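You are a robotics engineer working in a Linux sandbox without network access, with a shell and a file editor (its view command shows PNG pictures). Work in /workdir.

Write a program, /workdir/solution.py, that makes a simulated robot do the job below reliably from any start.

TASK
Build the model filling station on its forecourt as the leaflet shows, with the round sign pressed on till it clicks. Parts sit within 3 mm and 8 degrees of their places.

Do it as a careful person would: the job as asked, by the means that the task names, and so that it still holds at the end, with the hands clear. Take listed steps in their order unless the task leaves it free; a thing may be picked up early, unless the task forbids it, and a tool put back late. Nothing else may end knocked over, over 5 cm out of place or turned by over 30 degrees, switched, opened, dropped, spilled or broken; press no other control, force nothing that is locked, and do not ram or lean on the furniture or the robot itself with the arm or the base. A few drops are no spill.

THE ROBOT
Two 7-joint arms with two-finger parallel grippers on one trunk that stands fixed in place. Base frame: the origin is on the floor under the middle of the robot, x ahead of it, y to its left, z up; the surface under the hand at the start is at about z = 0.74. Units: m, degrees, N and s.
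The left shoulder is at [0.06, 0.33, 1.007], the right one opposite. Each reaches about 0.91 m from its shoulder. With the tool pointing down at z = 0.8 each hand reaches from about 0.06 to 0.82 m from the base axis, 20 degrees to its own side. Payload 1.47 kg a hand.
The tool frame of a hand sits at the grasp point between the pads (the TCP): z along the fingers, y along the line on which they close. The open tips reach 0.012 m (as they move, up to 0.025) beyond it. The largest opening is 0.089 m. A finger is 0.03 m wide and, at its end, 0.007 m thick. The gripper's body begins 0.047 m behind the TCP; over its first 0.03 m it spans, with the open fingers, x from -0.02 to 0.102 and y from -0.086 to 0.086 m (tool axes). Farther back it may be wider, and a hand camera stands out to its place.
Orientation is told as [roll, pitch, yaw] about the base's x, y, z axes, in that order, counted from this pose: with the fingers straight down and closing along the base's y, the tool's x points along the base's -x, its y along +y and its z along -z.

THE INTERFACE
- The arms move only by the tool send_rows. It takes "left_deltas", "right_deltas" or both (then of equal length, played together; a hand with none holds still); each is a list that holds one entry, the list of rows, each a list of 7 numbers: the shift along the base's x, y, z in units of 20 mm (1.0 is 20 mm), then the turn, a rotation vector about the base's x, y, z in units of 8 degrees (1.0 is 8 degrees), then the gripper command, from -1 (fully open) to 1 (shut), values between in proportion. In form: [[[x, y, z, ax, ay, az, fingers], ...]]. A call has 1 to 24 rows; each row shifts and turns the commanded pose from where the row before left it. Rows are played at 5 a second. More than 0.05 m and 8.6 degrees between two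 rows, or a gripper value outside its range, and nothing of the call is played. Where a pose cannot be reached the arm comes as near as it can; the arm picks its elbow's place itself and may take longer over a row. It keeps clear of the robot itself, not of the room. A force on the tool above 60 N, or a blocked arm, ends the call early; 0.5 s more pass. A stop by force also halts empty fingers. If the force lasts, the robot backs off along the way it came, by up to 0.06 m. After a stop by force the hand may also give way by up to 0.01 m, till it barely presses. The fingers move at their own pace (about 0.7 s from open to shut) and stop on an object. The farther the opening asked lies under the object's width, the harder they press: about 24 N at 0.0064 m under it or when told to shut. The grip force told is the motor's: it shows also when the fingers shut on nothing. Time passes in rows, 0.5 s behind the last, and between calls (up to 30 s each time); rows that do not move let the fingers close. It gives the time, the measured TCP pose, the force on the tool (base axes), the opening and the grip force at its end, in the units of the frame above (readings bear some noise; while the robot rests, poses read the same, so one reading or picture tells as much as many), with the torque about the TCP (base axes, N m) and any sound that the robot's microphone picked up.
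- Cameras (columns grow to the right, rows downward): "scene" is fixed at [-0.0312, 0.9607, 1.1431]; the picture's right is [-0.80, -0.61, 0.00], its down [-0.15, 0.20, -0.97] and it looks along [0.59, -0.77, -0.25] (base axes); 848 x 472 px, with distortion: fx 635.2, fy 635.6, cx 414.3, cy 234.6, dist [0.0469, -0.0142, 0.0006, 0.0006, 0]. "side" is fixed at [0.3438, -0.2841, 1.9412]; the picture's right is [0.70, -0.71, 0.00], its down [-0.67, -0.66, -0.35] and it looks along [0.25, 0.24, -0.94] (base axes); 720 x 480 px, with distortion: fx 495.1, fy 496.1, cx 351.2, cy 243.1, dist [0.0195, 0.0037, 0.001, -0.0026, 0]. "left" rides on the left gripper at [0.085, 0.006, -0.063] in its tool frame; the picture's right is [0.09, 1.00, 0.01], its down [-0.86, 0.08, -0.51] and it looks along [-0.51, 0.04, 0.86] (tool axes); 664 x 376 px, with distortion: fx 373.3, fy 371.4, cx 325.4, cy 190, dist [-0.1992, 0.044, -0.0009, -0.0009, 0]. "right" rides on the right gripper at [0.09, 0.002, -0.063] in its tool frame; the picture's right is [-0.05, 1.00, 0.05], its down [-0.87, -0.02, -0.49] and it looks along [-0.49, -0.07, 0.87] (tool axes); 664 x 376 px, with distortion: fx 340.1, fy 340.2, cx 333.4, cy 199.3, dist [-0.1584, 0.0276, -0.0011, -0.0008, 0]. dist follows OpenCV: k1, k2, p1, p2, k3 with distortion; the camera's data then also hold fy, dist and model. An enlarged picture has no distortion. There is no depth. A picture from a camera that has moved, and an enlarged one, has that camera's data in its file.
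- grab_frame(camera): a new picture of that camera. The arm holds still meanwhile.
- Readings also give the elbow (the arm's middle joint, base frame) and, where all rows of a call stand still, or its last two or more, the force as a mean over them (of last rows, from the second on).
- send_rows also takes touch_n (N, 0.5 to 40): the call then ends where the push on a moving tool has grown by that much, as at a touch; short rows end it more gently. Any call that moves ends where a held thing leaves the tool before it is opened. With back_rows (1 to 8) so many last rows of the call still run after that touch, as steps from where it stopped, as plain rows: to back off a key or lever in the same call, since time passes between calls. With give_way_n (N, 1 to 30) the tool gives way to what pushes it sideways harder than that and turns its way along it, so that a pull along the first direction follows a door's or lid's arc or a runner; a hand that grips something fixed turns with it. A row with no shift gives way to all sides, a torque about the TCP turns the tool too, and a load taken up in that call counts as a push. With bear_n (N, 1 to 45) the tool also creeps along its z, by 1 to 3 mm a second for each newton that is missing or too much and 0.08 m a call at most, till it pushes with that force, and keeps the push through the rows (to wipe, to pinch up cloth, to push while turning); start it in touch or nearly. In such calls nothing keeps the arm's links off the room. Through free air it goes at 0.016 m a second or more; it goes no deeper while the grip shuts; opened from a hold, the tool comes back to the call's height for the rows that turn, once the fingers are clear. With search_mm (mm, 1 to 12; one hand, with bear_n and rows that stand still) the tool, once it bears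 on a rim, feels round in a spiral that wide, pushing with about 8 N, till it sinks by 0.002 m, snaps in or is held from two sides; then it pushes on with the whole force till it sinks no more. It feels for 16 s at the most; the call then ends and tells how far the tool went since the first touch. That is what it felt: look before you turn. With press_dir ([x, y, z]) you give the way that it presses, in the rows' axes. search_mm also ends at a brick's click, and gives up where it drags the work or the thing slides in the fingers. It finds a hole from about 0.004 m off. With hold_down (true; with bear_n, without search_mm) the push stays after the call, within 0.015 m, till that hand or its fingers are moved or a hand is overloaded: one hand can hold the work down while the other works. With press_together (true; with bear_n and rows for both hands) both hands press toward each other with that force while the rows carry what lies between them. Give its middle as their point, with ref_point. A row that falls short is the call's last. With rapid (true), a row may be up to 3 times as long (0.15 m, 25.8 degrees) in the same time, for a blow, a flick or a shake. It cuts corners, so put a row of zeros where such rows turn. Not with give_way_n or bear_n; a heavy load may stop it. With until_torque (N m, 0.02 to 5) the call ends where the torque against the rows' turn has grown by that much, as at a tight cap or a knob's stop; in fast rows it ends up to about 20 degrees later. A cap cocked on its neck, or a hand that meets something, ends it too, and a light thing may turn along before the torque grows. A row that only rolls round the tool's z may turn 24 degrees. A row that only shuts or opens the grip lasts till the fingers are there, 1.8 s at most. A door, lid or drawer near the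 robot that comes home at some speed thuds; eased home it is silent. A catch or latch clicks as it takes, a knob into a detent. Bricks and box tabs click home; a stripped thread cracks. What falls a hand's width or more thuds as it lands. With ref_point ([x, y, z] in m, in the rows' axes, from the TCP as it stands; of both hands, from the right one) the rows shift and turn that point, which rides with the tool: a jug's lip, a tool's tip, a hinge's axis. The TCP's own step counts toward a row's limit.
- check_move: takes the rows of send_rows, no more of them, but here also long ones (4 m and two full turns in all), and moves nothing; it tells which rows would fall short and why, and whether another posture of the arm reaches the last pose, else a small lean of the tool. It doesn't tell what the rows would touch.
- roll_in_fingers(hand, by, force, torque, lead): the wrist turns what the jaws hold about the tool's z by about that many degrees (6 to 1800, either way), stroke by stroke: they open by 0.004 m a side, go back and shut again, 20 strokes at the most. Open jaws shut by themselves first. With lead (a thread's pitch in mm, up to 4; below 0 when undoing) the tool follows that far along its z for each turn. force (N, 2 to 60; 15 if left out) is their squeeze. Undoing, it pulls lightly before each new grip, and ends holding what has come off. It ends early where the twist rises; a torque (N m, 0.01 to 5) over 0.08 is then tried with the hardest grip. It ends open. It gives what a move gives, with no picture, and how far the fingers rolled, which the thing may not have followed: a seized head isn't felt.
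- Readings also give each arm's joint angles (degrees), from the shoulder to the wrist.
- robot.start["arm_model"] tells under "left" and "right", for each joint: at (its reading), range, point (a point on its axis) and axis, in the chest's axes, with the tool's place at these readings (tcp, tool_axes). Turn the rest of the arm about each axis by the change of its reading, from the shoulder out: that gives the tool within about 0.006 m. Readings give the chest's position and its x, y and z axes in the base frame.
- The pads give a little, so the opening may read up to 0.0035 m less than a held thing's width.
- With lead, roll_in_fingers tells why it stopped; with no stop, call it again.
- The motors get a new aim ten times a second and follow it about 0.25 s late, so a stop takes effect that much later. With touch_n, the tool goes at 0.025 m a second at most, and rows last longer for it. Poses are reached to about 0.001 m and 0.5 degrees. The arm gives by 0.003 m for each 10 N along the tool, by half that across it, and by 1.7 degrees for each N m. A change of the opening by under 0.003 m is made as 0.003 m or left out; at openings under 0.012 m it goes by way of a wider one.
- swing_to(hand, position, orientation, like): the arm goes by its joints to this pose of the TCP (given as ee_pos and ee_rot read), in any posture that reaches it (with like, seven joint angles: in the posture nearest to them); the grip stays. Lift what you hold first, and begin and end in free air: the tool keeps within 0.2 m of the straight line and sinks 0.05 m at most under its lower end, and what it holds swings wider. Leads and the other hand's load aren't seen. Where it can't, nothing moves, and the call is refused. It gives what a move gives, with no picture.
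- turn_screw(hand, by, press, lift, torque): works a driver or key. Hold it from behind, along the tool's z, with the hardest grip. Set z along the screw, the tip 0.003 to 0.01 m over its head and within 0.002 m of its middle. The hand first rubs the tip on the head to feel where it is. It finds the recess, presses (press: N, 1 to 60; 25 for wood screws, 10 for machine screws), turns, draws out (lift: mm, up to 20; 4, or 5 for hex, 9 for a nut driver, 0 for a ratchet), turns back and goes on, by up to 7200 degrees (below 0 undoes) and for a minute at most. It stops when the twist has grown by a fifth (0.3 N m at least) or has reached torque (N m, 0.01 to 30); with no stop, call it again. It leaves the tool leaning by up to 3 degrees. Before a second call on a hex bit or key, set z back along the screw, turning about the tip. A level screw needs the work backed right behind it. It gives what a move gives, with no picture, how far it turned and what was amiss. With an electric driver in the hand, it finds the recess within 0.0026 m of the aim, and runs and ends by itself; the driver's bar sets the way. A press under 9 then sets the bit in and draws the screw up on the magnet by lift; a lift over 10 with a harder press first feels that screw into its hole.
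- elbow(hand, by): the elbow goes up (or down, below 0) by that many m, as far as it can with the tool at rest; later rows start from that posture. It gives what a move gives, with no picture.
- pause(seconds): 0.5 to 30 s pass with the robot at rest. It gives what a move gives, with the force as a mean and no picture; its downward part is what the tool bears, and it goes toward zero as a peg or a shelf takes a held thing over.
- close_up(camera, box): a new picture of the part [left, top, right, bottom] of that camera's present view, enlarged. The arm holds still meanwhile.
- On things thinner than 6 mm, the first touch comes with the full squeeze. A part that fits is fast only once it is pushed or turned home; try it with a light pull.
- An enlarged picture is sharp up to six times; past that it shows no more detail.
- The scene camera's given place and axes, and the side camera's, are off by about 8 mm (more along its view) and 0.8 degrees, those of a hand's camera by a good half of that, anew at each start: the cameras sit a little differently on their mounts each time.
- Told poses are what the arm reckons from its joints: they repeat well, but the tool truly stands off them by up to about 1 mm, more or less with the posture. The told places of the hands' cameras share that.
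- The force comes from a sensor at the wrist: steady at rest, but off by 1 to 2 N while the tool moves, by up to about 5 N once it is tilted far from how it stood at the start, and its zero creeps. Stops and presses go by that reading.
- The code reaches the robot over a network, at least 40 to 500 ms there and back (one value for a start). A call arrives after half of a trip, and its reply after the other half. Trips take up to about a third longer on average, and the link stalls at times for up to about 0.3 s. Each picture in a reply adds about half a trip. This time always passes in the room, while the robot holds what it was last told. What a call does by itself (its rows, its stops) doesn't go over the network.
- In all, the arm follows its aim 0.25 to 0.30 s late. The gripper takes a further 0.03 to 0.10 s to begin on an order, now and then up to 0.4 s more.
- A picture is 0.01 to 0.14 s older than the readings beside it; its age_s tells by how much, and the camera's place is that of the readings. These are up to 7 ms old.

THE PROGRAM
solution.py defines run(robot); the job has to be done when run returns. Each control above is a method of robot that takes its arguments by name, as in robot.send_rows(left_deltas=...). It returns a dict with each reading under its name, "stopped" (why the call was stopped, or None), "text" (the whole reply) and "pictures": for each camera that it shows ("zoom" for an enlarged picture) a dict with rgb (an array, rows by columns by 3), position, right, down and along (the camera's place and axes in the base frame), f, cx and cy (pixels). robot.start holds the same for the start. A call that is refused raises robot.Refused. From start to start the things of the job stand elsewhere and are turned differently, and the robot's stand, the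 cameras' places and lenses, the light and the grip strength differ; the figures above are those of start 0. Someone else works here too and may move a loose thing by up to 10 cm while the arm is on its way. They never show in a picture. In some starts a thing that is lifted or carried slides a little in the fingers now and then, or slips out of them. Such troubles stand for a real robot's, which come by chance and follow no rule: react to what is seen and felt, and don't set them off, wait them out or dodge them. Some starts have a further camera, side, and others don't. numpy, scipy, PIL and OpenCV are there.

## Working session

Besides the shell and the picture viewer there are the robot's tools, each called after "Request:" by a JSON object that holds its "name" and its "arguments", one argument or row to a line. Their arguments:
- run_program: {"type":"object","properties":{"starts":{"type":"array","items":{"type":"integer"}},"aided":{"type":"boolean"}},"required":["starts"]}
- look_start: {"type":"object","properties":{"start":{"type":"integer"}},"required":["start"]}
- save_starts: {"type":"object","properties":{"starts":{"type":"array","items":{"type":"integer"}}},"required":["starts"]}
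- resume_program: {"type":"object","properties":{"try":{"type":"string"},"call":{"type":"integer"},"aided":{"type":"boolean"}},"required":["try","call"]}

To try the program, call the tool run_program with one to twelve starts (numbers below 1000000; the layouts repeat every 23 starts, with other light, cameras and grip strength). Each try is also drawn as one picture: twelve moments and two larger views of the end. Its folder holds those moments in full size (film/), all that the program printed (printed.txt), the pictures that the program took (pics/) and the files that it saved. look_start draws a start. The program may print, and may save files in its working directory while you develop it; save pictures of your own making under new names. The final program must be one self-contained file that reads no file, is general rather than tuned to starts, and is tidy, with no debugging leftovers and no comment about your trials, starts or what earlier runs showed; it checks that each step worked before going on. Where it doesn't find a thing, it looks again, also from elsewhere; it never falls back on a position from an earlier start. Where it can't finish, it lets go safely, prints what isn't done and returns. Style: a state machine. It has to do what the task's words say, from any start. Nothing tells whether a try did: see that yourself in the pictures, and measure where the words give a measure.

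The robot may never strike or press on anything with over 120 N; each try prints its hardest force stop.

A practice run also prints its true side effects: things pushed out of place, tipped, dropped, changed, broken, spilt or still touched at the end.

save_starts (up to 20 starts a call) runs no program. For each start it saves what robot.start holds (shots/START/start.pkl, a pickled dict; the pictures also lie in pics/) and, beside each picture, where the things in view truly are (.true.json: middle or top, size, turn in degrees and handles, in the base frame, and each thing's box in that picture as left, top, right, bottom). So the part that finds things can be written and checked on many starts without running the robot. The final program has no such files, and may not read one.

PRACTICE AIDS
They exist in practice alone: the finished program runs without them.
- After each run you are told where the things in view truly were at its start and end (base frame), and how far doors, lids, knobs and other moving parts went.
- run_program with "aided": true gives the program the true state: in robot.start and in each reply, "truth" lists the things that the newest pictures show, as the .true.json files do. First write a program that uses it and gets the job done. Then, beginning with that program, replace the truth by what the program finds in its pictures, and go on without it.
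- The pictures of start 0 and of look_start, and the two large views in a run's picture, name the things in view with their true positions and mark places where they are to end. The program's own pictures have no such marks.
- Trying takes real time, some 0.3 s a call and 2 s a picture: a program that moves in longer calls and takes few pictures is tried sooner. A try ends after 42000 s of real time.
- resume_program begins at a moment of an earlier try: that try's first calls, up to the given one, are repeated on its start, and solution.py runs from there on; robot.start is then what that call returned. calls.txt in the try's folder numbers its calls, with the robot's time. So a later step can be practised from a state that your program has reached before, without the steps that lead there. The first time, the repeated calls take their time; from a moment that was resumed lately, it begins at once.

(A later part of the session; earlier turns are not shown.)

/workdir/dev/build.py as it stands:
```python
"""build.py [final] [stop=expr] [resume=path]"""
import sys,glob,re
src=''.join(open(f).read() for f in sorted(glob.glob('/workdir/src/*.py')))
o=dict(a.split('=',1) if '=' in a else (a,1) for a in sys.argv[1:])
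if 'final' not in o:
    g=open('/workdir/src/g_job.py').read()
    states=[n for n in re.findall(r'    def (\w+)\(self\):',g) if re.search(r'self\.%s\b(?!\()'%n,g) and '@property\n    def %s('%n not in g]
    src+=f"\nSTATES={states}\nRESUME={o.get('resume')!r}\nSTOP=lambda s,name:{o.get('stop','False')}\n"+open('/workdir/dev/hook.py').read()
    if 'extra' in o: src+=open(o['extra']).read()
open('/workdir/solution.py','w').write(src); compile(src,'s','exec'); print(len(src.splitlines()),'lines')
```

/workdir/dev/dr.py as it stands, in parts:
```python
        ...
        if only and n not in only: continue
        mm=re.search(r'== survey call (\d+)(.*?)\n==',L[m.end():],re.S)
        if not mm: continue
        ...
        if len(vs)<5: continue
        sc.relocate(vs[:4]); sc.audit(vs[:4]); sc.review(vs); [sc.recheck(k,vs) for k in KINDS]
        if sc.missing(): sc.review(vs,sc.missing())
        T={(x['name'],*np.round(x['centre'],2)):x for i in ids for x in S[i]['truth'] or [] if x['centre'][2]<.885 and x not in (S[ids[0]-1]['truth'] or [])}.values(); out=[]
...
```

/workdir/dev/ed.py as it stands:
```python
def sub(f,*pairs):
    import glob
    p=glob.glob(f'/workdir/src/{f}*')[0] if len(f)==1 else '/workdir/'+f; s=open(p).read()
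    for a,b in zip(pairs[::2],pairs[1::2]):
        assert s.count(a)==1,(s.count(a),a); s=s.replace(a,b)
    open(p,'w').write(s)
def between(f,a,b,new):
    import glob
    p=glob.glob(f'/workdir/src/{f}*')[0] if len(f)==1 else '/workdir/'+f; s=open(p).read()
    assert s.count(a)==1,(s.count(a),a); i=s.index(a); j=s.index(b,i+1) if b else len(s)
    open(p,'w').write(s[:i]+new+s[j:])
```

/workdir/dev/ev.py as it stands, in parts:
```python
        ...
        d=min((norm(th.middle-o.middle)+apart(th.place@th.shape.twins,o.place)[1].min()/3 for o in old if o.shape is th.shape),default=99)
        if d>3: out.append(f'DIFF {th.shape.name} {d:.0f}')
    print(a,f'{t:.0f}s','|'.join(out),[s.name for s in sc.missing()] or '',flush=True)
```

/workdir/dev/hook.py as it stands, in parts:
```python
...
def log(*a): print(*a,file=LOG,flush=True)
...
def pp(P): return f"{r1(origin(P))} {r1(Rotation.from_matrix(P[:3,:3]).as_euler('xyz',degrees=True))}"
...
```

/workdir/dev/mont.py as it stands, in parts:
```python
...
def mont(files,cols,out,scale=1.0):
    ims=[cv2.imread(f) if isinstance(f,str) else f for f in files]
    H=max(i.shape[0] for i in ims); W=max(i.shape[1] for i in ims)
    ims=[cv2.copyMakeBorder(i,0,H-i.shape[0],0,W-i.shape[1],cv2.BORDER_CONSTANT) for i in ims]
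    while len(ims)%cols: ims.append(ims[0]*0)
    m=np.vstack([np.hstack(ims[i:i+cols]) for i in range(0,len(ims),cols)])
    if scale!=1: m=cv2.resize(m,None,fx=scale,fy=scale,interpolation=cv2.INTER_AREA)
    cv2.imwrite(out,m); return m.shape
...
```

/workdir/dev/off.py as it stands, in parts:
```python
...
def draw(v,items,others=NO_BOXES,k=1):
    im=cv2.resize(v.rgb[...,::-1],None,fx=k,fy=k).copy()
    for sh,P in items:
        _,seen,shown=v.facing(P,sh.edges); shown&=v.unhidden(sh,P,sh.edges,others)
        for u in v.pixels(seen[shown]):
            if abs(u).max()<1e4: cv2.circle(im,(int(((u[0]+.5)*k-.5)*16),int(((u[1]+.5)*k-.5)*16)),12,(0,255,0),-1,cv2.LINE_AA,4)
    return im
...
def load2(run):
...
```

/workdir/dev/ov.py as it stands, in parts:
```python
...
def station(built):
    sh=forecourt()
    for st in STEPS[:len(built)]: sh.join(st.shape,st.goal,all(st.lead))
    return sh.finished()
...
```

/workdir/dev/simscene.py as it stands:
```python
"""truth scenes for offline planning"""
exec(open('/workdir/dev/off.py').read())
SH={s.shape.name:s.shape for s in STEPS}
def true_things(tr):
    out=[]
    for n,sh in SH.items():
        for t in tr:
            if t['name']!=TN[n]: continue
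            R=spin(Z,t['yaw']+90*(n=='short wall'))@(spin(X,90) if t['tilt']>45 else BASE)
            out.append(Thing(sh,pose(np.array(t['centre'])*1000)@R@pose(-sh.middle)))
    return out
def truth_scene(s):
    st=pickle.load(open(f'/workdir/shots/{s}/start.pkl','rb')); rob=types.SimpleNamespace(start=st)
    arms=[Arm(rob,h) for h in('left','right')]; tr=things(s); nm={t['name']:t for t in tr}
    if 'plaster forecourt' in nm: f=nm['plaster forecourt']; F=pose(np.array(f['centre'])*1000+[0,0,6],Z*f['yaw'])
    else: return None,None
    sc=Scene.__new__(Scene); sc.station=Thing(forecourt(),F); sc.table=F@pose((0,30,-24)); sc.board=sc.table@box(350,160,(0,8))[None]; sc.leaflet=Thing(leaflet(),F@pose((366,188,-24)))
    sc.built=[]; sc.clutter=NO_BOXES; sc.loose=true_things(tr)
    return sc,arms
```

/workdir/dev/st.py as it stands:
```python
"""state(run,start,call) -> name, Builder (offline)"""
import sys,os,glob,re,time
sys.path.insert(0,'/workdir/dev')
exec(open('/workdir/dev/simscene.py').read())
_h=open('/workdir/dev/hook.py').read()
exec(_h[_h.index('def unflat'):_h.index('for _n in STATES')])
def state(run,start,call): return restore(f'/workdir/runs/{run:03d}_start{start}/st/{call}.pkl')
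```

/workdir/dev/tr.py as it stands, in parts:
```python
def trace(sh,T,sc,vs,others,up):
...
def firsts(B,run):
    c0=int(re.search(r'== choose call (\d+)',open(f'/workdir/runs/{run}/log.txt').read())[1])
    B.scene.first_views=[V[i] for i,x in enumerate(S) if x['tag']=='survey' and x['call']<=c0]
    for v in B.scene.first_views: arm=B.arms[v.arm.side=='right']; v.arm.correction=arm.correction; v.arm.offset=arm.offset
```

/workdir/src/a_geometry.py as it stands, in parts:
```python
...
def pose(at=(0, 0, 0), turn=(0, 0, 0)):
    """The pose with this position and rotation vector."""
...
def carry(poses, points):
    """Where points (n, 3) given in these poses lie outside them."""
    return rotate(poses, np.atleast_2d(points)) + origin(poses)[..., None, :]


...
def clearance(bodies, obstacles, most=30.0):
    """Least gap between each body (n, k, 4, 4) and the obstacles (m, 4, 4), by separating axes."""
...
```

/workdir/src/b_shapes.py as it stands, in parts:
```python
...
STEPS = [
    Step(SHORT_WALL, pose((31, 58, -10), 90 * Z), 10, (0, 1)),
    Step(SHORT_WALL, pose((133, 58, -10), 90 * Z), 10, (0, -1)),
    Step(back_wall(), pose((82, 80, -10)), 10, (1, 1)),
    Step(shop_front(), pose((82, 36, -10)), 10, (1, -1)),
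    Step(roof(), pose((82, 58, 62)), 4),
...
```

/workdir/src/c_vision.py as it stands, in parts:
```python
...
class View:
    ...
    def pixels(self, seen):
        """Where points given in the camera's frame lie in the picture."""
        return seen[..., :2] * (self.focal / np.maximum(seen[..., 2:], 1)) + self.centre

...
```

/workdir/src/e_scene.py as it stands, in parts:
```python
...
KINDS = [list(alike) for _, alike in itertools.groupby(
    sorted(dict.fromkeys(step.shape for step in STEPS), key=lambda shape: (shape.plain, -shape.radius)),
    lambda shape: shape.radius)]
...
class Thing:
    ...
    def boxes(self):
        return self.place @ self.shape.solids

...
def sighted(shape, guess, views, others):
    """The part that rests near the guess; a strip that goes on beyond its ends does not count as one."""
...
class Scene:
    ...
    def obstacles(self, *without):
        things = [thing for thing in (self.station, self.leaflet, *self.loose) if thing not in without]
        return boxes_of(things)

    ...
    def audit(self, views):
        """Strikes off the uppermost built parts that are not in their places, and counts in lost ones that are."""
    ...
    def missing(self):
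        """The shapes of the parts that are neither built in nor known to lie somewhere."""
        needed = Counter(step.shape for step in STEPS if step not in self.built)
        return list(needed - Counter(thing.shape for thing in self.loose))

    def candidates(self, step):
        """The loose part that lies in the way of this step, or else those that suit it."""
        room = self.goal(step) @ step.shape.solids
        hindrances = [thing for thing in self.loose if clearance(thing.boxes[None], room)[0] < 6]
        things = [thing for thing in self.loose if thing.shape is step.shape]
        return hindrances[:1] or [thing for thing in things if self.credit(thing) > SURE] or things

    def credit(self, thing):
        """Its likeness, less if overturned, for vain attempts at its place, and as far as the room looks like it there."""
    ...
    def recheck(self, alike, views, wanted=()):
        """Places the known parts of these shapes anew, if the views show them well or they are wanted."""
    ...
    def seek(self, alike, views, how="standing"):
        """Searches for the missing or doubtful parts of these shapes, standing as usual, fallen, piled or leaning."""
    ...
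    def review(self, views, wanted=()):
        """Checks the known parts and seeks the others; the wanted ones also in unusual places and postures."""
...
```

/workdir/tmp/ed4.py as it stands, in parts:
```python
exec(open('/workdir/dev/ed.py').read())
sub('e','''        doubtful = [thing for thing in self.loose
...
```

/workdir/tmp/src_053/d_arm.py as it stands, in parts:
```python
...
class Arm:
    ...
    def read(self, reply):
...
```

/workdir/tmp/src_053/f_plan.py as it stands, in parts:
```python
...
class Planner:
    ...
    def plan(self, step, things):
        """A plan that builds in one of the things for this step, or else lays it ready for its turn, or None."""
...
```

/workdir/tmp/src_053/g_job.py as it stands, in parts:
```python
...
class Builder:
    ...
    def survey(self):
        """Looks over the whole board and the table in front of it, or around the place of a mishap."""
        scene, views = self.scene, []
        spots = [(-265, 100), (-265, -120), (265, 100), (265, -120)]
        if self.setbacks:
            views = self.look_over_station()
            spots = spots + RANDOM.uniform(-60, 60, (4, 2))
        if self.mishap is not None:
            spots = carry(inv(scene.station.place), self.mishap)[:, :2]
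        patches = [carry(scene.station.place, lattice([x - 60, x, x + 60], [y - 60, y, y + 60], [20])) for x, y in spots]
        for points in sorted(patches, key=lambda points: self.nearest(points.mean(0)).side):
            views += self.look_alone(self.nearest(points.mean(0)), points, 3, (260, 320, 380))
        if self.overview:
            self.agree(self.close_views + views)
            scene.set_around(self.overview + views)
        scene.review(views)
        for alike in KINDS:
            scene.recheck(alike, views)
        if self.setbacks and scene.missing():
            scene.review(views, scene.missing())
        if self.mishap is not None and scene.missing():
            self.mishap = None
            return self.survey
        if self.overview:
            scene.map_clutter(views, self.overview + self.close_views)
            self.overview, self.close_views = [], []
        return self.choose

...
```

```bash
sleep 578; cat /workdir/tmp/dr1.txt | tail -n +9
```

```text
54:2405:0 short wall p30-36 81s ok 0.76
54:2405:1 red pump p87-93 35s PHANTOM taxi 0.71/0.71 [-236.  -42.    2.]
54:2405:2 sign p154-160 10s ok 0.55 | PHANTOM taxi 0.71/0.71 [-237.  -40.    2.]
54:2411:0 short wall p30-36 30s LOST short shop wall t89 [-61. 136. -11.] | PHANTOM short wall 0.40/0.31 [376. 170.  19.]
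54:2411:1 long wall p66-72 23s 
54:2411:2 roof p93-99 86s LOST shop roof t0 [79. 60. 72.] | PHANTOM short wall 0.43/0.39 [72. 30. 38.] | PHANTOM roof 0.63/0.37 [497.  64. -27.]
54:2411:3 red pump p141-147 35s ok 0.70
54:2411:4 green pump p166-172 30s 
54:2411:5 pole p225-231 36s ok 0.55
50:1027:0 short wall p30-36 106s ok 0.66 | LOST short shop wall t0 [-222.  109.   69.] | PHANTOM short wall 0.30/0.24 [-380. -101.   -5.]
50:1029:0 shop front p54-60 86s 
50:1029:1 roof p73-79 26s ok 1.01
50:1029:2 red pump p92-98 37s 
50:1029:3 green pump p143-149 16s 
50:1029:4 canopy p143-149 16s 
50:1029:5 sign p172-178 14s ok 0.80
50:1030:0 short wall p30-36 65s ok 0.91
50:1030:1 long wall p57-63 26s 
50:1030:2 green pump p106-112 37s ok 0.70
50:1030:3 column p149-155 34s ok 0.71
50:1030:4 pole p182-188 32s ok 0.77
50:1031:0 short wall p38-44 63s LOST short shop wall t0 [-302.  102.   45.] | PHANTOM short wall 0.64/0.62 [124.  19.  18.]
50:1031:1 shop front p70-76 106s ok 0.85 | PHANTOM pole 0.43/0.43 [318. 141.  29.]
50:1031:2 roof p103-109 25s 
```

```bash
cd /workdir && export OMP_NUM_THREADS=1 && sleep 240; tail -n +33 tmp/dr1.txt; cat > tmp/sw2.py <<'E'
exec(open('/workdir/dev/st.py').read()); exec(open('/workdir/dev/tr.py').read())
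V,S,tr,calls,start=load2('054_start2396'); _,B=state(54,2396,263); sc=B.scene; sh=SH['short wall']; firsts(B,'054_start2396')
vs=[V[i] for i in range(57,64)]
_s=sc.settle_on
def so(a,r):
    for t in sorted(r,key=sc.credit)[-6:]: print(f'{t.score:.2f} {sc.credit(t):.2f}',carry(inv(sc.station.place),t.middle).round(),t.place[2,:3].round(1))
    _s(a,r)
sc.settle_on=so; sc.seek([sh],vs,'fallen')
print([(t.shape.name,round(t.score,2),carry(inv(sc.station.place),t.middle).round()) for t in sc.loose if t.shape.name in('roof','short wall')])
P=carry(sc.station.place,np.array([-348,9,2.]))
ims=[]
for v in vs+sc.first_views:
    c=v.pixels(carry(inv(v.camera),P))[0]
    if (c>0).all() and (c<v.size).all():
        im=draw(v,[(t.shape,t.place) for t in sc.loose if t.shape is sh]); ims.append(cv2.resize(cv2.getRectSubPix(im,(120,120),tuple(map(float,c))),(250,250)))
mont(ims[:5],5,'/workdir/tmp/m.png',1)
E
python3 tmp/sw2.py
```

```text
50:1031:3 red pump p122-128 44s ok 0.86
50:1031:4 green pump p177-183 35s ok 0.66 | PHANTOM pole 0.51/0.51 [320. 145.  39.]
50:1031:5 column p208-214 30s PHANTOM pole 0.66/0.66 [320. 144.  44.]
50:1031:6 canopy p239-245 16s LOST station canopy t0 [103. -82.   6.] | PHANTOM pole 0.68/0.68 [320. 144.  44.] | PHANTOM canopy 0.52/0.41 [106. 262.   1.]
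50:1032:0 shop front p54-60 108s ok 0.75
0.35 0.33 [[-353.    7.   -0.]] [ 0.7  0.7 -0.1]
0.37 0.34 [[-356.    7.   -2.]] [ 0.7  0.7 -0. ]
0.36 0.35 [[-351.    8.    1.]] [ 0.7  0.7 -0.1]
0.37 0.36 [[-350.   10.    1.]] [ 0.7  0.7 -0. ]
0.47 0.41 [[31. 48. 15.]] [ 1.  -0.   0.2]
0.47 0.41 [[31. 48. 15.]] [ 1.  -0.   0.2]
[('roof', np.float64(0.52), array([[-348.,  -65.,   -7.]])), ('short wall', np.float64(0.47), array([[31., 48., 15.]]))]
```

View /workdir/tmp/m.png

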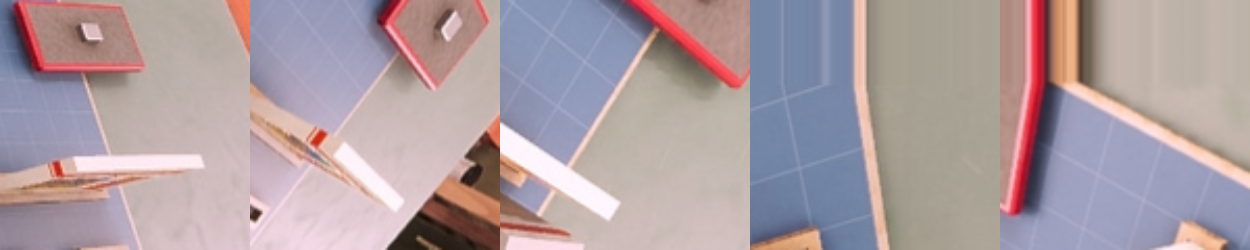

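```bash
cd /workdir && export OMP_NUM_THREADS=1 && tail -n +38 tmp/dr1.txt; sed -i '/^print(\[(t.shape/,$d; /for t in sorted(r/d' tmp/sw2.py && cat >> tmp/sw2.py <<'E'
c=sc.candidates(sc.due); p=B.planner.plan(sc.due,c); print('plan',p and (p.arm.side,p.width,p.step in STEPS,pp(p.thing.place)))
E
python3 tmp/sw2.py; cat > tmp/cn.py <<'E'
exec(open('/workdir/dev/st.py').read()); exec(open('/workdir/dev/tr.py').read())
V,S,tr,calls,start=load2('050_start1031'); _,B=state(50,1031,int(re.findall(r'== survey call (\d+)',(L:=open('/workdir/runs/050_start1031/log.txt').read())[:L.index('picture 239')])[-1])); sc=B.scene; sh=SH['canopy']; firsts(B,'050_start1031')
vs=[V[i] for i in range(239,246)]; x=[t for t in S[245]['truth'] if t['name']=='station canopy'][0]; print(x); o=sc.obstacles()
T=sighted(sh,pose(1000*np.array(x['centre']),x['yaw']*Z)@pose(-sh.middle),vs,o); print(T.score,sc.credit(T),clearance(T.boxes[None],o)); ZONE=2
trace(sh,T,sc,vs,o,sh.ups)
E
python3 tmp/cn.py
```

```text
50:1032:1 roof p83-89 25s 
plan ('left', np.float64(8.0), False, '[621.   36.5 764.5] [ -0.9 -78.4 167.6]')
{'name': 'station canopy', 'centre': [0.804, 0.071, 0.763], 'size': [0.156, 0.054, 0.012], 'yaw': -71.0, 'tilt': 0, 'foot_top_z': [0.757, 0.769]}
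0.7653617858818407 0.7453494381310852 [-1.55710269]
  stage 14 28104 keep 1500 rank [19 27 30]
  stage 14 29682 keep 1500 rank []
  stage 14 1164 keep 1500 rank []
  stage 14 43908 keep 1500 rank []
  stage 30 39582 keep 2000 rank [0 1 2]
  stage 150 2000 keep 1200 rank [0 1 2]
80 [0]
[[ 71. -97.   5.]] [0.28] 0.32 37.0
[[104. -81.   5.]] [0.25] 0.76 0.0
[[104. -81.   5.]] [0.27] 0.77 0.0
[[ 84. -91.   5.]] [0.36] 0.37 22.0
[[101. -83.   5.]] [0.46] 0.55 3.0
[[104. -81.   5.]] [0.8] 0.77 0.0
true [0.86]
```

```bash
cd /workdir && export OMP_NUM_THREADS=1 && pgrep -fa dr.py; python3 - <<'E'
exec(open('/workdir/dev/ed.py').read())
sub('g','''        scene.review(views)
        for alike in KINDS:
            scene.recheck(alike, views)
        if self.setbacks and scene.missing():
            scene.review(views, scene.missing())
''','''        lost = scene.missing()
        scene.review(views)
        for alike in KINDS:
            scene.recheck(alike, views)
        if self.setbacks and lost + scene.missing():
            scene.review(views, lost + scene.missing())
''')
sub('dev/dr.py','sc.audit(vs[:4]); ','sc.audit(vs[:4]); lost=sc.missing(); ','if sc.missing(): sc.review(vs,sc.missing())','sc.review(vs,lost+sc.missing())')
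E
tail -n +39 tmp/dr1.txt; (python3 dev/dr.py 50:1031:6 54:2411:0:2; python3 dev/ev.py 52:1033 52:1034 52:1035 52:1036 52:1037 53:1038 53:1039 53:1040 53:1041 53:1042 54:2396 54:2402 54:2405 54:2411) > tmp/dr2.txt 2>&1 &
sleep 570
```

```text
50:1032:2 green pump p110-116 66s ok 0.44
50:1032:3 canopy p153-159 18s 
50:1032:4 sign p180-186 14s ok 0.79
```

```bash
sleep 578
```

```text
(no output)
```

```bash
sleep 578; cat /workdir/tmp/dr2.txt
```

```text
50:1031:6 canopy p239-245 53s PHANTOM pole 0.68/0.68 [320. 144.  44.]
54:2411:0 short wall p30-36 73s ok 0.92 | PHANTOM pole 0.46/0.46 [325. 149.  38.]
54:2411:2 roof p93-99 124s PHANTOM short wall 0.36/0.31 [42. 35. 36.]
52:1033 98s roof 0.95/0.53|taxi 0.88/0.34|shop 0.84/0.64|cano 0.82/0.36|long 0.66/0.53 
52:1034 94s taxi 0.90/0.25|shop 0.84/0.62|cano 0.78/0.50|roof 0.77/0.46|long 0.77/0.62|DIFF pole 454 
52:1035 114s roof 0.81/0.59|cano 0.77/0.42|taxi 0.76/0.45|long 0.74/0.48|shop 0.70/0.58 
52:1036 106s roof 0.93/0.67|shop 0.82/0.69|long 0.82/0.63|cano 0.80/0.36|taxi 0.80/0.25 
52:1037 101s roof 0.99/0.53|taxi 0.84/0.30|cano 0.79/0.46|shop 0.76/0.57|long 0.71/0.56 
53:1038 97s cano 0.88/0.44|shop 0.84/0.68|roof 0.81/0.57|taxi 0.77/0.43|long 0.74/0.55 
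53:1039 122s roof 0.83/0.43|cano 0.82/0.49|shop 0.79/0.58|taxi 0.77/0.46|long 0.62/0.49 
53:1040 110s roof 0.87/0.61|taxi 0.83/0.31|long 0.77/0.60|cano 0.77/0.33|shop 0.73/0.53 
53:1041 126s cano 0.76/0.34|long 0.75/0.49|shop 0.72/0.59|taxi 0.63/0.25|roof 0.62/0.38 
53:1042 100s roof 0.87/0.45|shop 0.86/0.70|cano 0.78/0.36|taxi 0.77/0.23|long 0.75/0.54 
54:2396 116s shop 0.87/0.60|cano 0.78/0.46|long 0.73/0.59|roof 0.68/0.42|taxi 0.59/0.34 
54:2402 115s cano 0.86/0.42|roof 0.79/0.51|long 0.73/0.57|shop 0.73/0.56|taxi 0.62/0.30 
```

```bash
cd /workdir && export OMP_NUM_THREADS=1 && sleep 100; tail -n 2 tmp/dr2.txt; awk '/== choose/{exit} /^     pole/{print}' runs/052_start1034/log.txt; sed -i "s/DIFF {th.shape.name} {d:.0f}/DIFF {th.shape.name} {d:.0f} {th.score:.2f} {th.middle.round()}/" dev/ev.py; python3 dev/ev.py 52:1034 52:1034
```

```text
54:2402 115s cano 0.86/0.42|roof 0.79/0.51|long 0.73/0.57|shop 0.73/0.56|taxi 0.62/0.30 
54:2405 121s roof 0.92/0.63|cano 0.79/0.45|taxi 0.74/0.27|long 0.68/0.48|shop 0.66/0.60 
     pole 0.28 [782.5, -136.8, 731.0] [5.5, -0.2, 89.0]
52:1034 92s taxi 0.90/0.25|shop 0.84/0.62|cano 0.79/0.49|roof 0.77/0.46|long 0.77/0.62|DIFF pole 454 0.60 [534. 237. 788.] 
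52:1034 95s taxi 0.90/0.25|shop 0.84/0.62|cano 0.78/0.50|roof 0.77/0.46|long 0.77/0.62|DIFF pole 454 0.60 [534. 237. 788.] 
```

```bash
cd /workdir; pgrep -fa "ev.py"; tail -n 1 tmp/dr2.txt; rm -rf tmp/src_055; cp -r src tmp/src_055; python3 dev/build.py "stop=s.setbacks>24 or max(s.tries.values())>7" extra=dev/x_drop.py
```

```text
54:2411 108s shop 0.98/0.71|roof 0.98/0.44|long 0.88/0.67|taxi 0.80/0.55|cano 0.65/0.34 
2447 lines
```

Request:
{"name": "run_program", "arguments": {
  "starts": [2394,2399,2404,2408],
  "aided": true
}}

```text
start 2394: the program ran to its end; ended at 2034 s after 1076 calls; force stops 0; side effects: none; picture: runs/055_start2394/film.png
truly, at the start (base frame, m): shop front middle [0.843, 0.241, 0.789], turned 82.0 degrees; long shop wall middle [0.739, 0.256, 0.789], turned 82.0 degrees; short shop wall middle [0.796, 0.288, 0.789], turned 172.0 degrees; short shop wall middle [0.759, 0.209, 0.789], turned 162.0 degrees; shop roof middle [0.664, 0.282, 0.76], turned 89.0 degrees; red fuel pump middle [0.647, -0.265, 0.78], turned 63.0 degrees; green fuel pump middle [0.663, -0.235, 0.78], turned -177.0 degrees; canopy column middle [0.768, -0.196, 0.801], turned -117.0 degrees; canopy column middle [0.733, -0.281, 0.801], turned 92.0 degrees; station canopy middle [0.466, -0.241, 0.755], turned -153.0 degrees; sign pole middle [0.73, -0.333, 0.801], turned 93.0 degrees; model taxi middle [0.58, 0.331, 0.768], turned 44.0 degrees; round sign middle [0.61, -0.299, 0.757], turned -158.0 degrees; plaster forecourt middle [0.653, 0.003, 0.761], turned -98.0 degrees
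truly, at the end (base frame, m): shop front middle [0.678, -0.084, 0.795], turned -98.0 degrees; long shop wall middle [0.722, -0.09, 0.795], turned 82.0 degrees; short shop wall middle [0.693, -0.137, 0.795], turned -98.0 degrees; short shop wall middle [0.707, -0.035, 0.795], turned 82.0 degrees; shop roof middle [0.7, -0.087, 0.839], turned 81.0 degrees; red fuel pump middle [0.65, 0.063, 0.792], turned -98.0 degrees; green fuel pump middle [0.644, 0.024, 0.792], turned -98.0 degrees; canopy column middle [0.639, -0.016, 0.807], turned -8.0 degrees; canopy column middle [0.655, 0.103, 0.807], turned -98.0 degrees; station canopy middle [0.647, 0.044, 0.859], turned 82.0 degrees; sign pole middle [0.641, -0.189, 0.757], turned -11.0 degrees; model taxi middle [0.58, 0.331, 0.768], turned 44.0 degrees; round sign middle [0.61, -0.299, 0.757], turned -158.0 degrees; plaster forecourt middle [0.653, 0.003, 0.761], turned -98.0 degrees; blue project board middle [0.682, -0.001, 0.753], turned -98.0 degrees; model filling station leaflet middle [0.885, -0.398, 0.876], turned -98.0 degrees
bring: dropped short wall
bring: dropped short wall
bring: row 1 steps farther than a row can; nothing moved
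bring: dropped green pump
bring: dropped canopy
bring: dropped pole
take: the pole is not between the fingers
take: the pole is not between the fingers
Not done: pole, sign, taxi, click of the sign
goals shop fr 678,-83,795; long wa 722,-89,795; short w 707,-36,795; short w 693,-137,795; roof 700,-86,838; red pum 650,64,793; green p 644,24,793; column 655,103,807; column 639,-16,807; canopy 647,44,859; pole 576,-106,805; taxi 593,51,783; sign 576,-106,875; F [653.3, 2.7, 767.0]
robot 2034 s real 3121 s calls 1075 pics 253 MB 736

start 2399: the program ran to its end; ended at 2582 s after 1197 calls; force stops 0; side effects: none; picture: runs/055_start2399/film.png
truly, at the start (base frame, m): shop front middle [0.457, -0.324, 0.792], turned 77.0 degrees; long shop wall middle [0.577, -0.356, 0.792], turned 82.0 degrees; short shop wall middle [0.519, -0.388, 0.792], turned -8.0 degrees; short shop wall middle [0.51, -0.291, 0.792], turned -13.0 degrees; shop roof middle [0.663, -0.368, 0.763], turned 94.0 degrees; red fuel pump middle [0.634, 0.103, 0.783], turned 122.0 degrees; green fuel pump middle [0.661, 0.185, 0.783], turned 72.0 degrees; canopy column middle [0.552, 0.125, 0.804], turned -98.0 degrees; canopy column middle [0.585, 0.181, 0.804], turned 117.0 degrees; station canopy middle [0.765, 0.104, 0.76], turned 141.0 degrees; sign pole middle [0.568, 0.234, 0.804], turned -98.0 degrees; model taxi middle [0.75, -0.459, 0.766], turned 121.0 degrees; round sign middle [0.612, 0.218, 0.76], turned -114.0 degrees; club t-shirt middle [0.366, -0.093, 0.783], its own corners (two of the hem, then the upper outer ends) [[0.384, -0.014, 0.748], [0.39, -0.096, 0.747], [0.268, -0.098, 0.749], [0.441, -0.045, 0.75]], the middle of its top edge [0.302,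 -0.178, 0.747], 17% lying open; model filling station leaflet middle [0.435, 0.299, 0.878], turned 82.0 degrees; blue project board middle [0.635, -0.1, 0.756], turned 82.0 degrees
truly, at the end (base frame, m): shop front middle [0.641, -0.017, 0.798], turned 81.0 degrees; long shop wall middle [0.598, -0.011, 0.798], turned 82.0 degrees; short shop wall middle [0.627, 0.037, 0.798], turned 82.0 degrees; short shop wall middle [0.612, -0.065, 0.798], turned -98.0 degrees; shop roof middle [0.619, -0.014, 0.841], turned -99.0 degrees; red fuel pump middle [0.668, -0.165, 0.795], turned 81.0 degrees; green fuel pump middle [0.674, -0.125, 0.795], turned -98.0 degrees; canopy column middle [0.662, -0.204, 0.81], turned -8.0 degrees; canopy column middle [0.68, -0.085, 0.81], turned 171.0 degrees; station canopy middle [0.671, -0.145, 0.862], turned 82.0 degrees; sign pole middle [0.744, 0.004, 0.808], turned -98.0 degrees; model taxi middle [0.725, -0.153, 0.784], turned 81.0 degrees; round sign middle [0.744, 0.004, 0.878], turned 81.0 degrees; model filling station leaflet middle [0.435, 0.299, 0.878], turned 82.0 degrees
bring: dropped short wall
aim: the short wall is not to be seen in the hand
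aim: the short wall is not to be seen in the hand
aim: the short wall is not to be seen in the hand
bring: dropped long wall
bring: dropped shop front
bring: dropped roof
bring: dropped green pump
bring: dropped column
bring: dropped canopy
take: the pole is not between the fingers
take: the pole is not between the fingers
The filling station is built.
goals shop fr 641,-18,798; long wa 597,-11,798; short w 612,-65,798; short w 627,36,798; roof 619,-14,841; red pum 667,-165,795; green p 673,-126,795; column 662,-205,810; column 679,-86,810; canopy 670,-145,862; pole 743,3,807; taxi 724,-153,786; sign 743,3,878; F [664.5, -104.1, 769.7]
robot 2582 s real 3545 s calls 1197 pics 279 MB 701

start 2404: the program ran to its end; ended at 1641 s after 658 calls; force stops 0; side effects: none; picture: runs/055_start2404/film.png
truly, at the start (base frame, m): shop front middle [0.671, 0.288, 0.784], turned 92.0 degrees; long shop wall middle [0.776, 0.292, 0.784], turned 92.0 degrees; short shop wall middle [0.698, 0.332, 0.784], turned -179.0 degrees; short shop wall middle [0.702, 0.257, 0.784], turned 179.0 degrees; shop roof middle [0.553, 0.25, 0.756], turned 16.0 degrees; red fuel pump middle [0.705, -0.226, 0.776], turned 102.0 degrees; green fuel pump middle [0.68, -0.196, 0.776], turned -35.0 degrees; canopy column middle [0.773, -0.202, 0.797], turned -177.0 degrees; canopy column middle [0.772, -0.255, 0.797], turned 105.0 degrees; station canopy middle [0.525, -0.25, 0.752], turned -169.0 degrees; sign pole middle [0.786, -0.29, 0.796], turned 92.0 degrees; model taxi middle [0.347, 0.292, 0.755], turned 93.0 degrees; round sign middle [0.699, -0.309, 0.753], turned 90.0 degrees
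truly, at the end (base frame, m): shop front middle [0.669, -0.056, 0.79], turned -88.0 degrees; long shop wall middle [0.713, -0.055, 0.79], turned 92.0 degrees; short shop wall middle [0.693, -0.106, 0.79], turned -88.0 degrees; short shop wall middle [0.69, -0.004, 0.79], turned 92.0 degrees; shop roof middle [0.592, 0.283, 0.756], turned -88.0 degrees; red fuel pump middle [0.705, -0.226, 0.776], turned 102.0 degrees; green fuel pump middle [0.68, -0.197, 0.776], turned -35.0 degrees; canopy column middle [0.773, -0.202, 0.797], turned -177.0 degrees; canopy column middle [0.772, -0.255, 0.797], turned 105.0 degrees; station canopy middle [0.525, -0.25, 0.752], turned -169.0 degrees; sign pole middle [0.786, -0.29, 0.796], turned 92.0 degrees; model taxi middle [0.347, 0.292, 0.755], turned 93.0 degrees; round sign middle [0.7, -0.309, 0.753], turned 90.0 degrees; model filling station leaflet middle [0.929, -0.33, 0.871], turned -88.0 degrees; plaster forecourt middle [0.63, 0.025, 0.756], turned -88.0 degrees; blue project board middle [0.66, 0.026, 0.748], turned -88.0 degrees
bring: dropped short wall
bring: dropped short wall
bring: dropped long wall
bring: dropped shop front
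bring: stopped (left hand): the held thing left the tool; the commanded pose is now the measured one
bring: dropped roof
drag: the short wall is not under the fingers
Not done: short wall, roof, red pump, green pump, column, column, canopy, pole, sign, taxi, click of the sign
goals shop fr 669,-56,790; long wa 713,-54,790; short w 689,-4,790; short w 693,-106,790; roof 691,-55,833; red pum 617,85,788; green p 618,45,788; column 615,125,802; column 619,5,802; canopy 617,65,854; pole 572,-95,800; taxi 563,63,778; sign 572,-95,870; F [630.5, 25.1, 762.1]
robot 1640 s real 2588 s calls 658 pics 160 MB 712

start 2408: the program ran to its end; ended at 746 s after 316 calls; force stops 0; side effects: none; picture: runs/055_start2408/film.png
truly, at the start (base frame, m): shop front middle [0.675, 0.275, 0.793], turned 88.0 degrees; long shop wall middle [0.78, 0.273, 0.793], turned 89.0 degrees; short shop wall middle [0.728, 0.314, 0.793], turned 178.0 degrees; short shop wall middle [0.705, 0.245, 0.793], turned -8.0 degrees; shop roof middle [0.406, 0.297, 0.756], turned -107.0 degrees; red fuel pump middle [0.661, -0.218, 0.784], turned -1.0 degrees; green fuel pump middle [0.657, -0.274, 0.784], turned 61.0 degrees; canopy column middle [0.755, -0.179, 0.805], turned -100.0 degrees; canopy column middle [0.761, -0.254, 0.805], turned 92.0 degrees; station canopy middle [0.496, -0.299, 0.761], turned -71.0 degrees; sign pole middle [0.742, -0.315, 0.805], turned 98.0 degrees; model taxi middle [0.537, 0.314, 0.771], turned 82.0 degrees; round sign middle [0.621, -0.322, 0.761], turned -120.0 degrees; plaster forecourt middle [0.621, 0.014, 0.765], turned -91.0 degrees; blue project board middle [0.65, 0.013, 0.757], turned -91.0 degrees
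truly, at the end (base frame, m): shop front middle [0.675, 0.275, 0.793], turned 88.0 degrees; long shop wall middle [0.767, 0.272, 0.766], turned 92.0 degrees; short shop wall middle [0.677, -0.018, 0.799], turned -91.0 degrees; short shop wall middle [0.676, -0.12, 0.799], turned 89.0 degrees; shop roof middle [0.406, 0.297, 0.756], turned -107.0 degrees; red fuel pump middle [0.661, -0.218, 0.784], turned -1.0 degrees; green fuel pump middle [0.657, -0.274, 0.784], turned 61.0 degrees; canopy column middle [0.755, -0.18, 0.805], turned -100.0 degrees; canopy column middle [0.761, -0.254, 0.805], turned 92.0 degrees; station canopy middle [0.496, -0.299, 0.761], turned -71.0 degrees; sign pole middle [0.742, -0.315, 0.805], turned 98.0 degrees; model taxi middle [0.537, 0.314, 0.771], turned 82.0 degrees; round sign middle [0.621, -0.322, 0.761], turned -120.0 degrees; club t-shirt middle [0.918, 0.042, 0.784], its own corners (two of the hem, then the upper outer ends) [[0.911, -0.039, 0.749], [0.894, 0.042, 0.748], [1.015, 0.059, 0.75], [0.85, -0.016, 0.751]], the middle of its top edge [0.971, 0.134, 0.749], 17% lying open; blue project board middle [0.651, 0.013, 0.757], turned -91.0 degrees; plaster forecourt middle [0.621, 0.014, 0.765], turned -91.0 degrees
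bring: dropped short wall
bring: dropped long wall
Not done: long wall, shop front, roof, red pump, green pump, column, column, canopy, pole, sign, taxi, click of the sign
goals shop fr 655,-68,799; long wa 699,-69,799; short w 678,-17,799; short w 676,-119,799; roof 677,-68,842; red pum 609,75,796; green p 609,35,796; column 610,115,811; column 608,-5,811; canopy 609,55,863; pole 556,-102,808; taxi 555,56,787; sign 556,-102,879; F [620.3, 14.6, 770.7]
robot 745 s real 1308 s calls 316 pics 85 MB 726
```

```bash
cd /workdir && wc -l src/*.py && ls runs | tail -8 && cat dev/dg.py && cat dev/build.py
```

```text
   194 src/a_geometry.py
   359 src/b_shapes.py
   303 src/c_vision.py
   304 src/d_arm.py
   309 src/e_scene.py
   295 src/f_plan.py
   535 src/g_job.py
  2299 total
054_start2396
054_start2402
054_start2405
054_start2411
055_start2394
055_start2399
055_start2404
055_start2408
"""dg.py run start [fromCall toCall] : compact story"""
import sys,re
r,s=sys.argv[1:3]; a,b=(int(x) for x in (sys.argv[3:5] or (0,99999)))
call=0; last={}; pics=[]; out=[]; part=''
for l in open(f'/workdir/runs/{int(r):03d}_start{s}/log.txt'):
    m=re.match(r'== (\w+) call (\d+)',l)
    if m: call=int(m[2]); st=m[1]
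    mm=re.match(r'     ([a-z ]+) (\d\.\d\d \[.*)',l)
    if mm: last[mm[1]]=last.get(mm[1],[])[-1:]+[re.sub(r'(\d\d)\.\d\b|(?<=[\[ -]\d)\.\d\b',r'\1',mm[2].strip()).replace(', ',',')]
    if l.startswith('   picture'): pics.append(l.split()[1])
    if not a<=call<=b: continue
    if m and st in('missed','drag','set_down','inspect','find_station','press','straighten','give_up','survey'): print(f'{st}@{call}',end=' ')
    if 'PLAN' in l:
        part=re.match(r'   PLAN ([a-z ]+) (left|right)',l)[1]
        print(f'\n{call} p{pics[-1]}',re.sub(r'\.\d\b','',l.strip()[5:]).replace(', ',','),'<',last.get(part,[''])[-1 - (part in('short wall','column')):],end=' ')
    if l.startswith('!!'): print('!!'+l[12:60].strip(),end=' ')
    if 'DROP' in l: print('DROP',re.sub(r'\.\d\b','',l[l.index('['):l.index(']')+1]),end=' ')
print()
"""build.py [final] [stop=expr] [resume=path]"""
import sys,glob,re
src=''.join(open(f).read() for f in sorted(glob.glob('/workdir/src/*.py')))
o=dict(a.split('=',1) if '=' in a else (a,1) for a in sys.argv[1:])
if 'final' not in o:
    g=open('/workdir/src/g_job.py').read()
    states=[n for n in re.findall(r'    def (\w+)\(self\):',g) if re.search(r'self\.%s\b(?!\()'%n,g) and '@property\n    def %s('%n not in g]
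    src+=f"\nSTATES={states}\nRESUME={o.get('resume')!r}\nSTOP=lambda s,name:{o.get('stop','False')}\n"+open('/workdir/dev/hook.py').read()
    if 'extra' in o: src+=open(o['extra']).read()
open('/workdir/solution.py','w').write(src); compile(src,'s','exec'); print(len(src.splitlines()),'lines')
```

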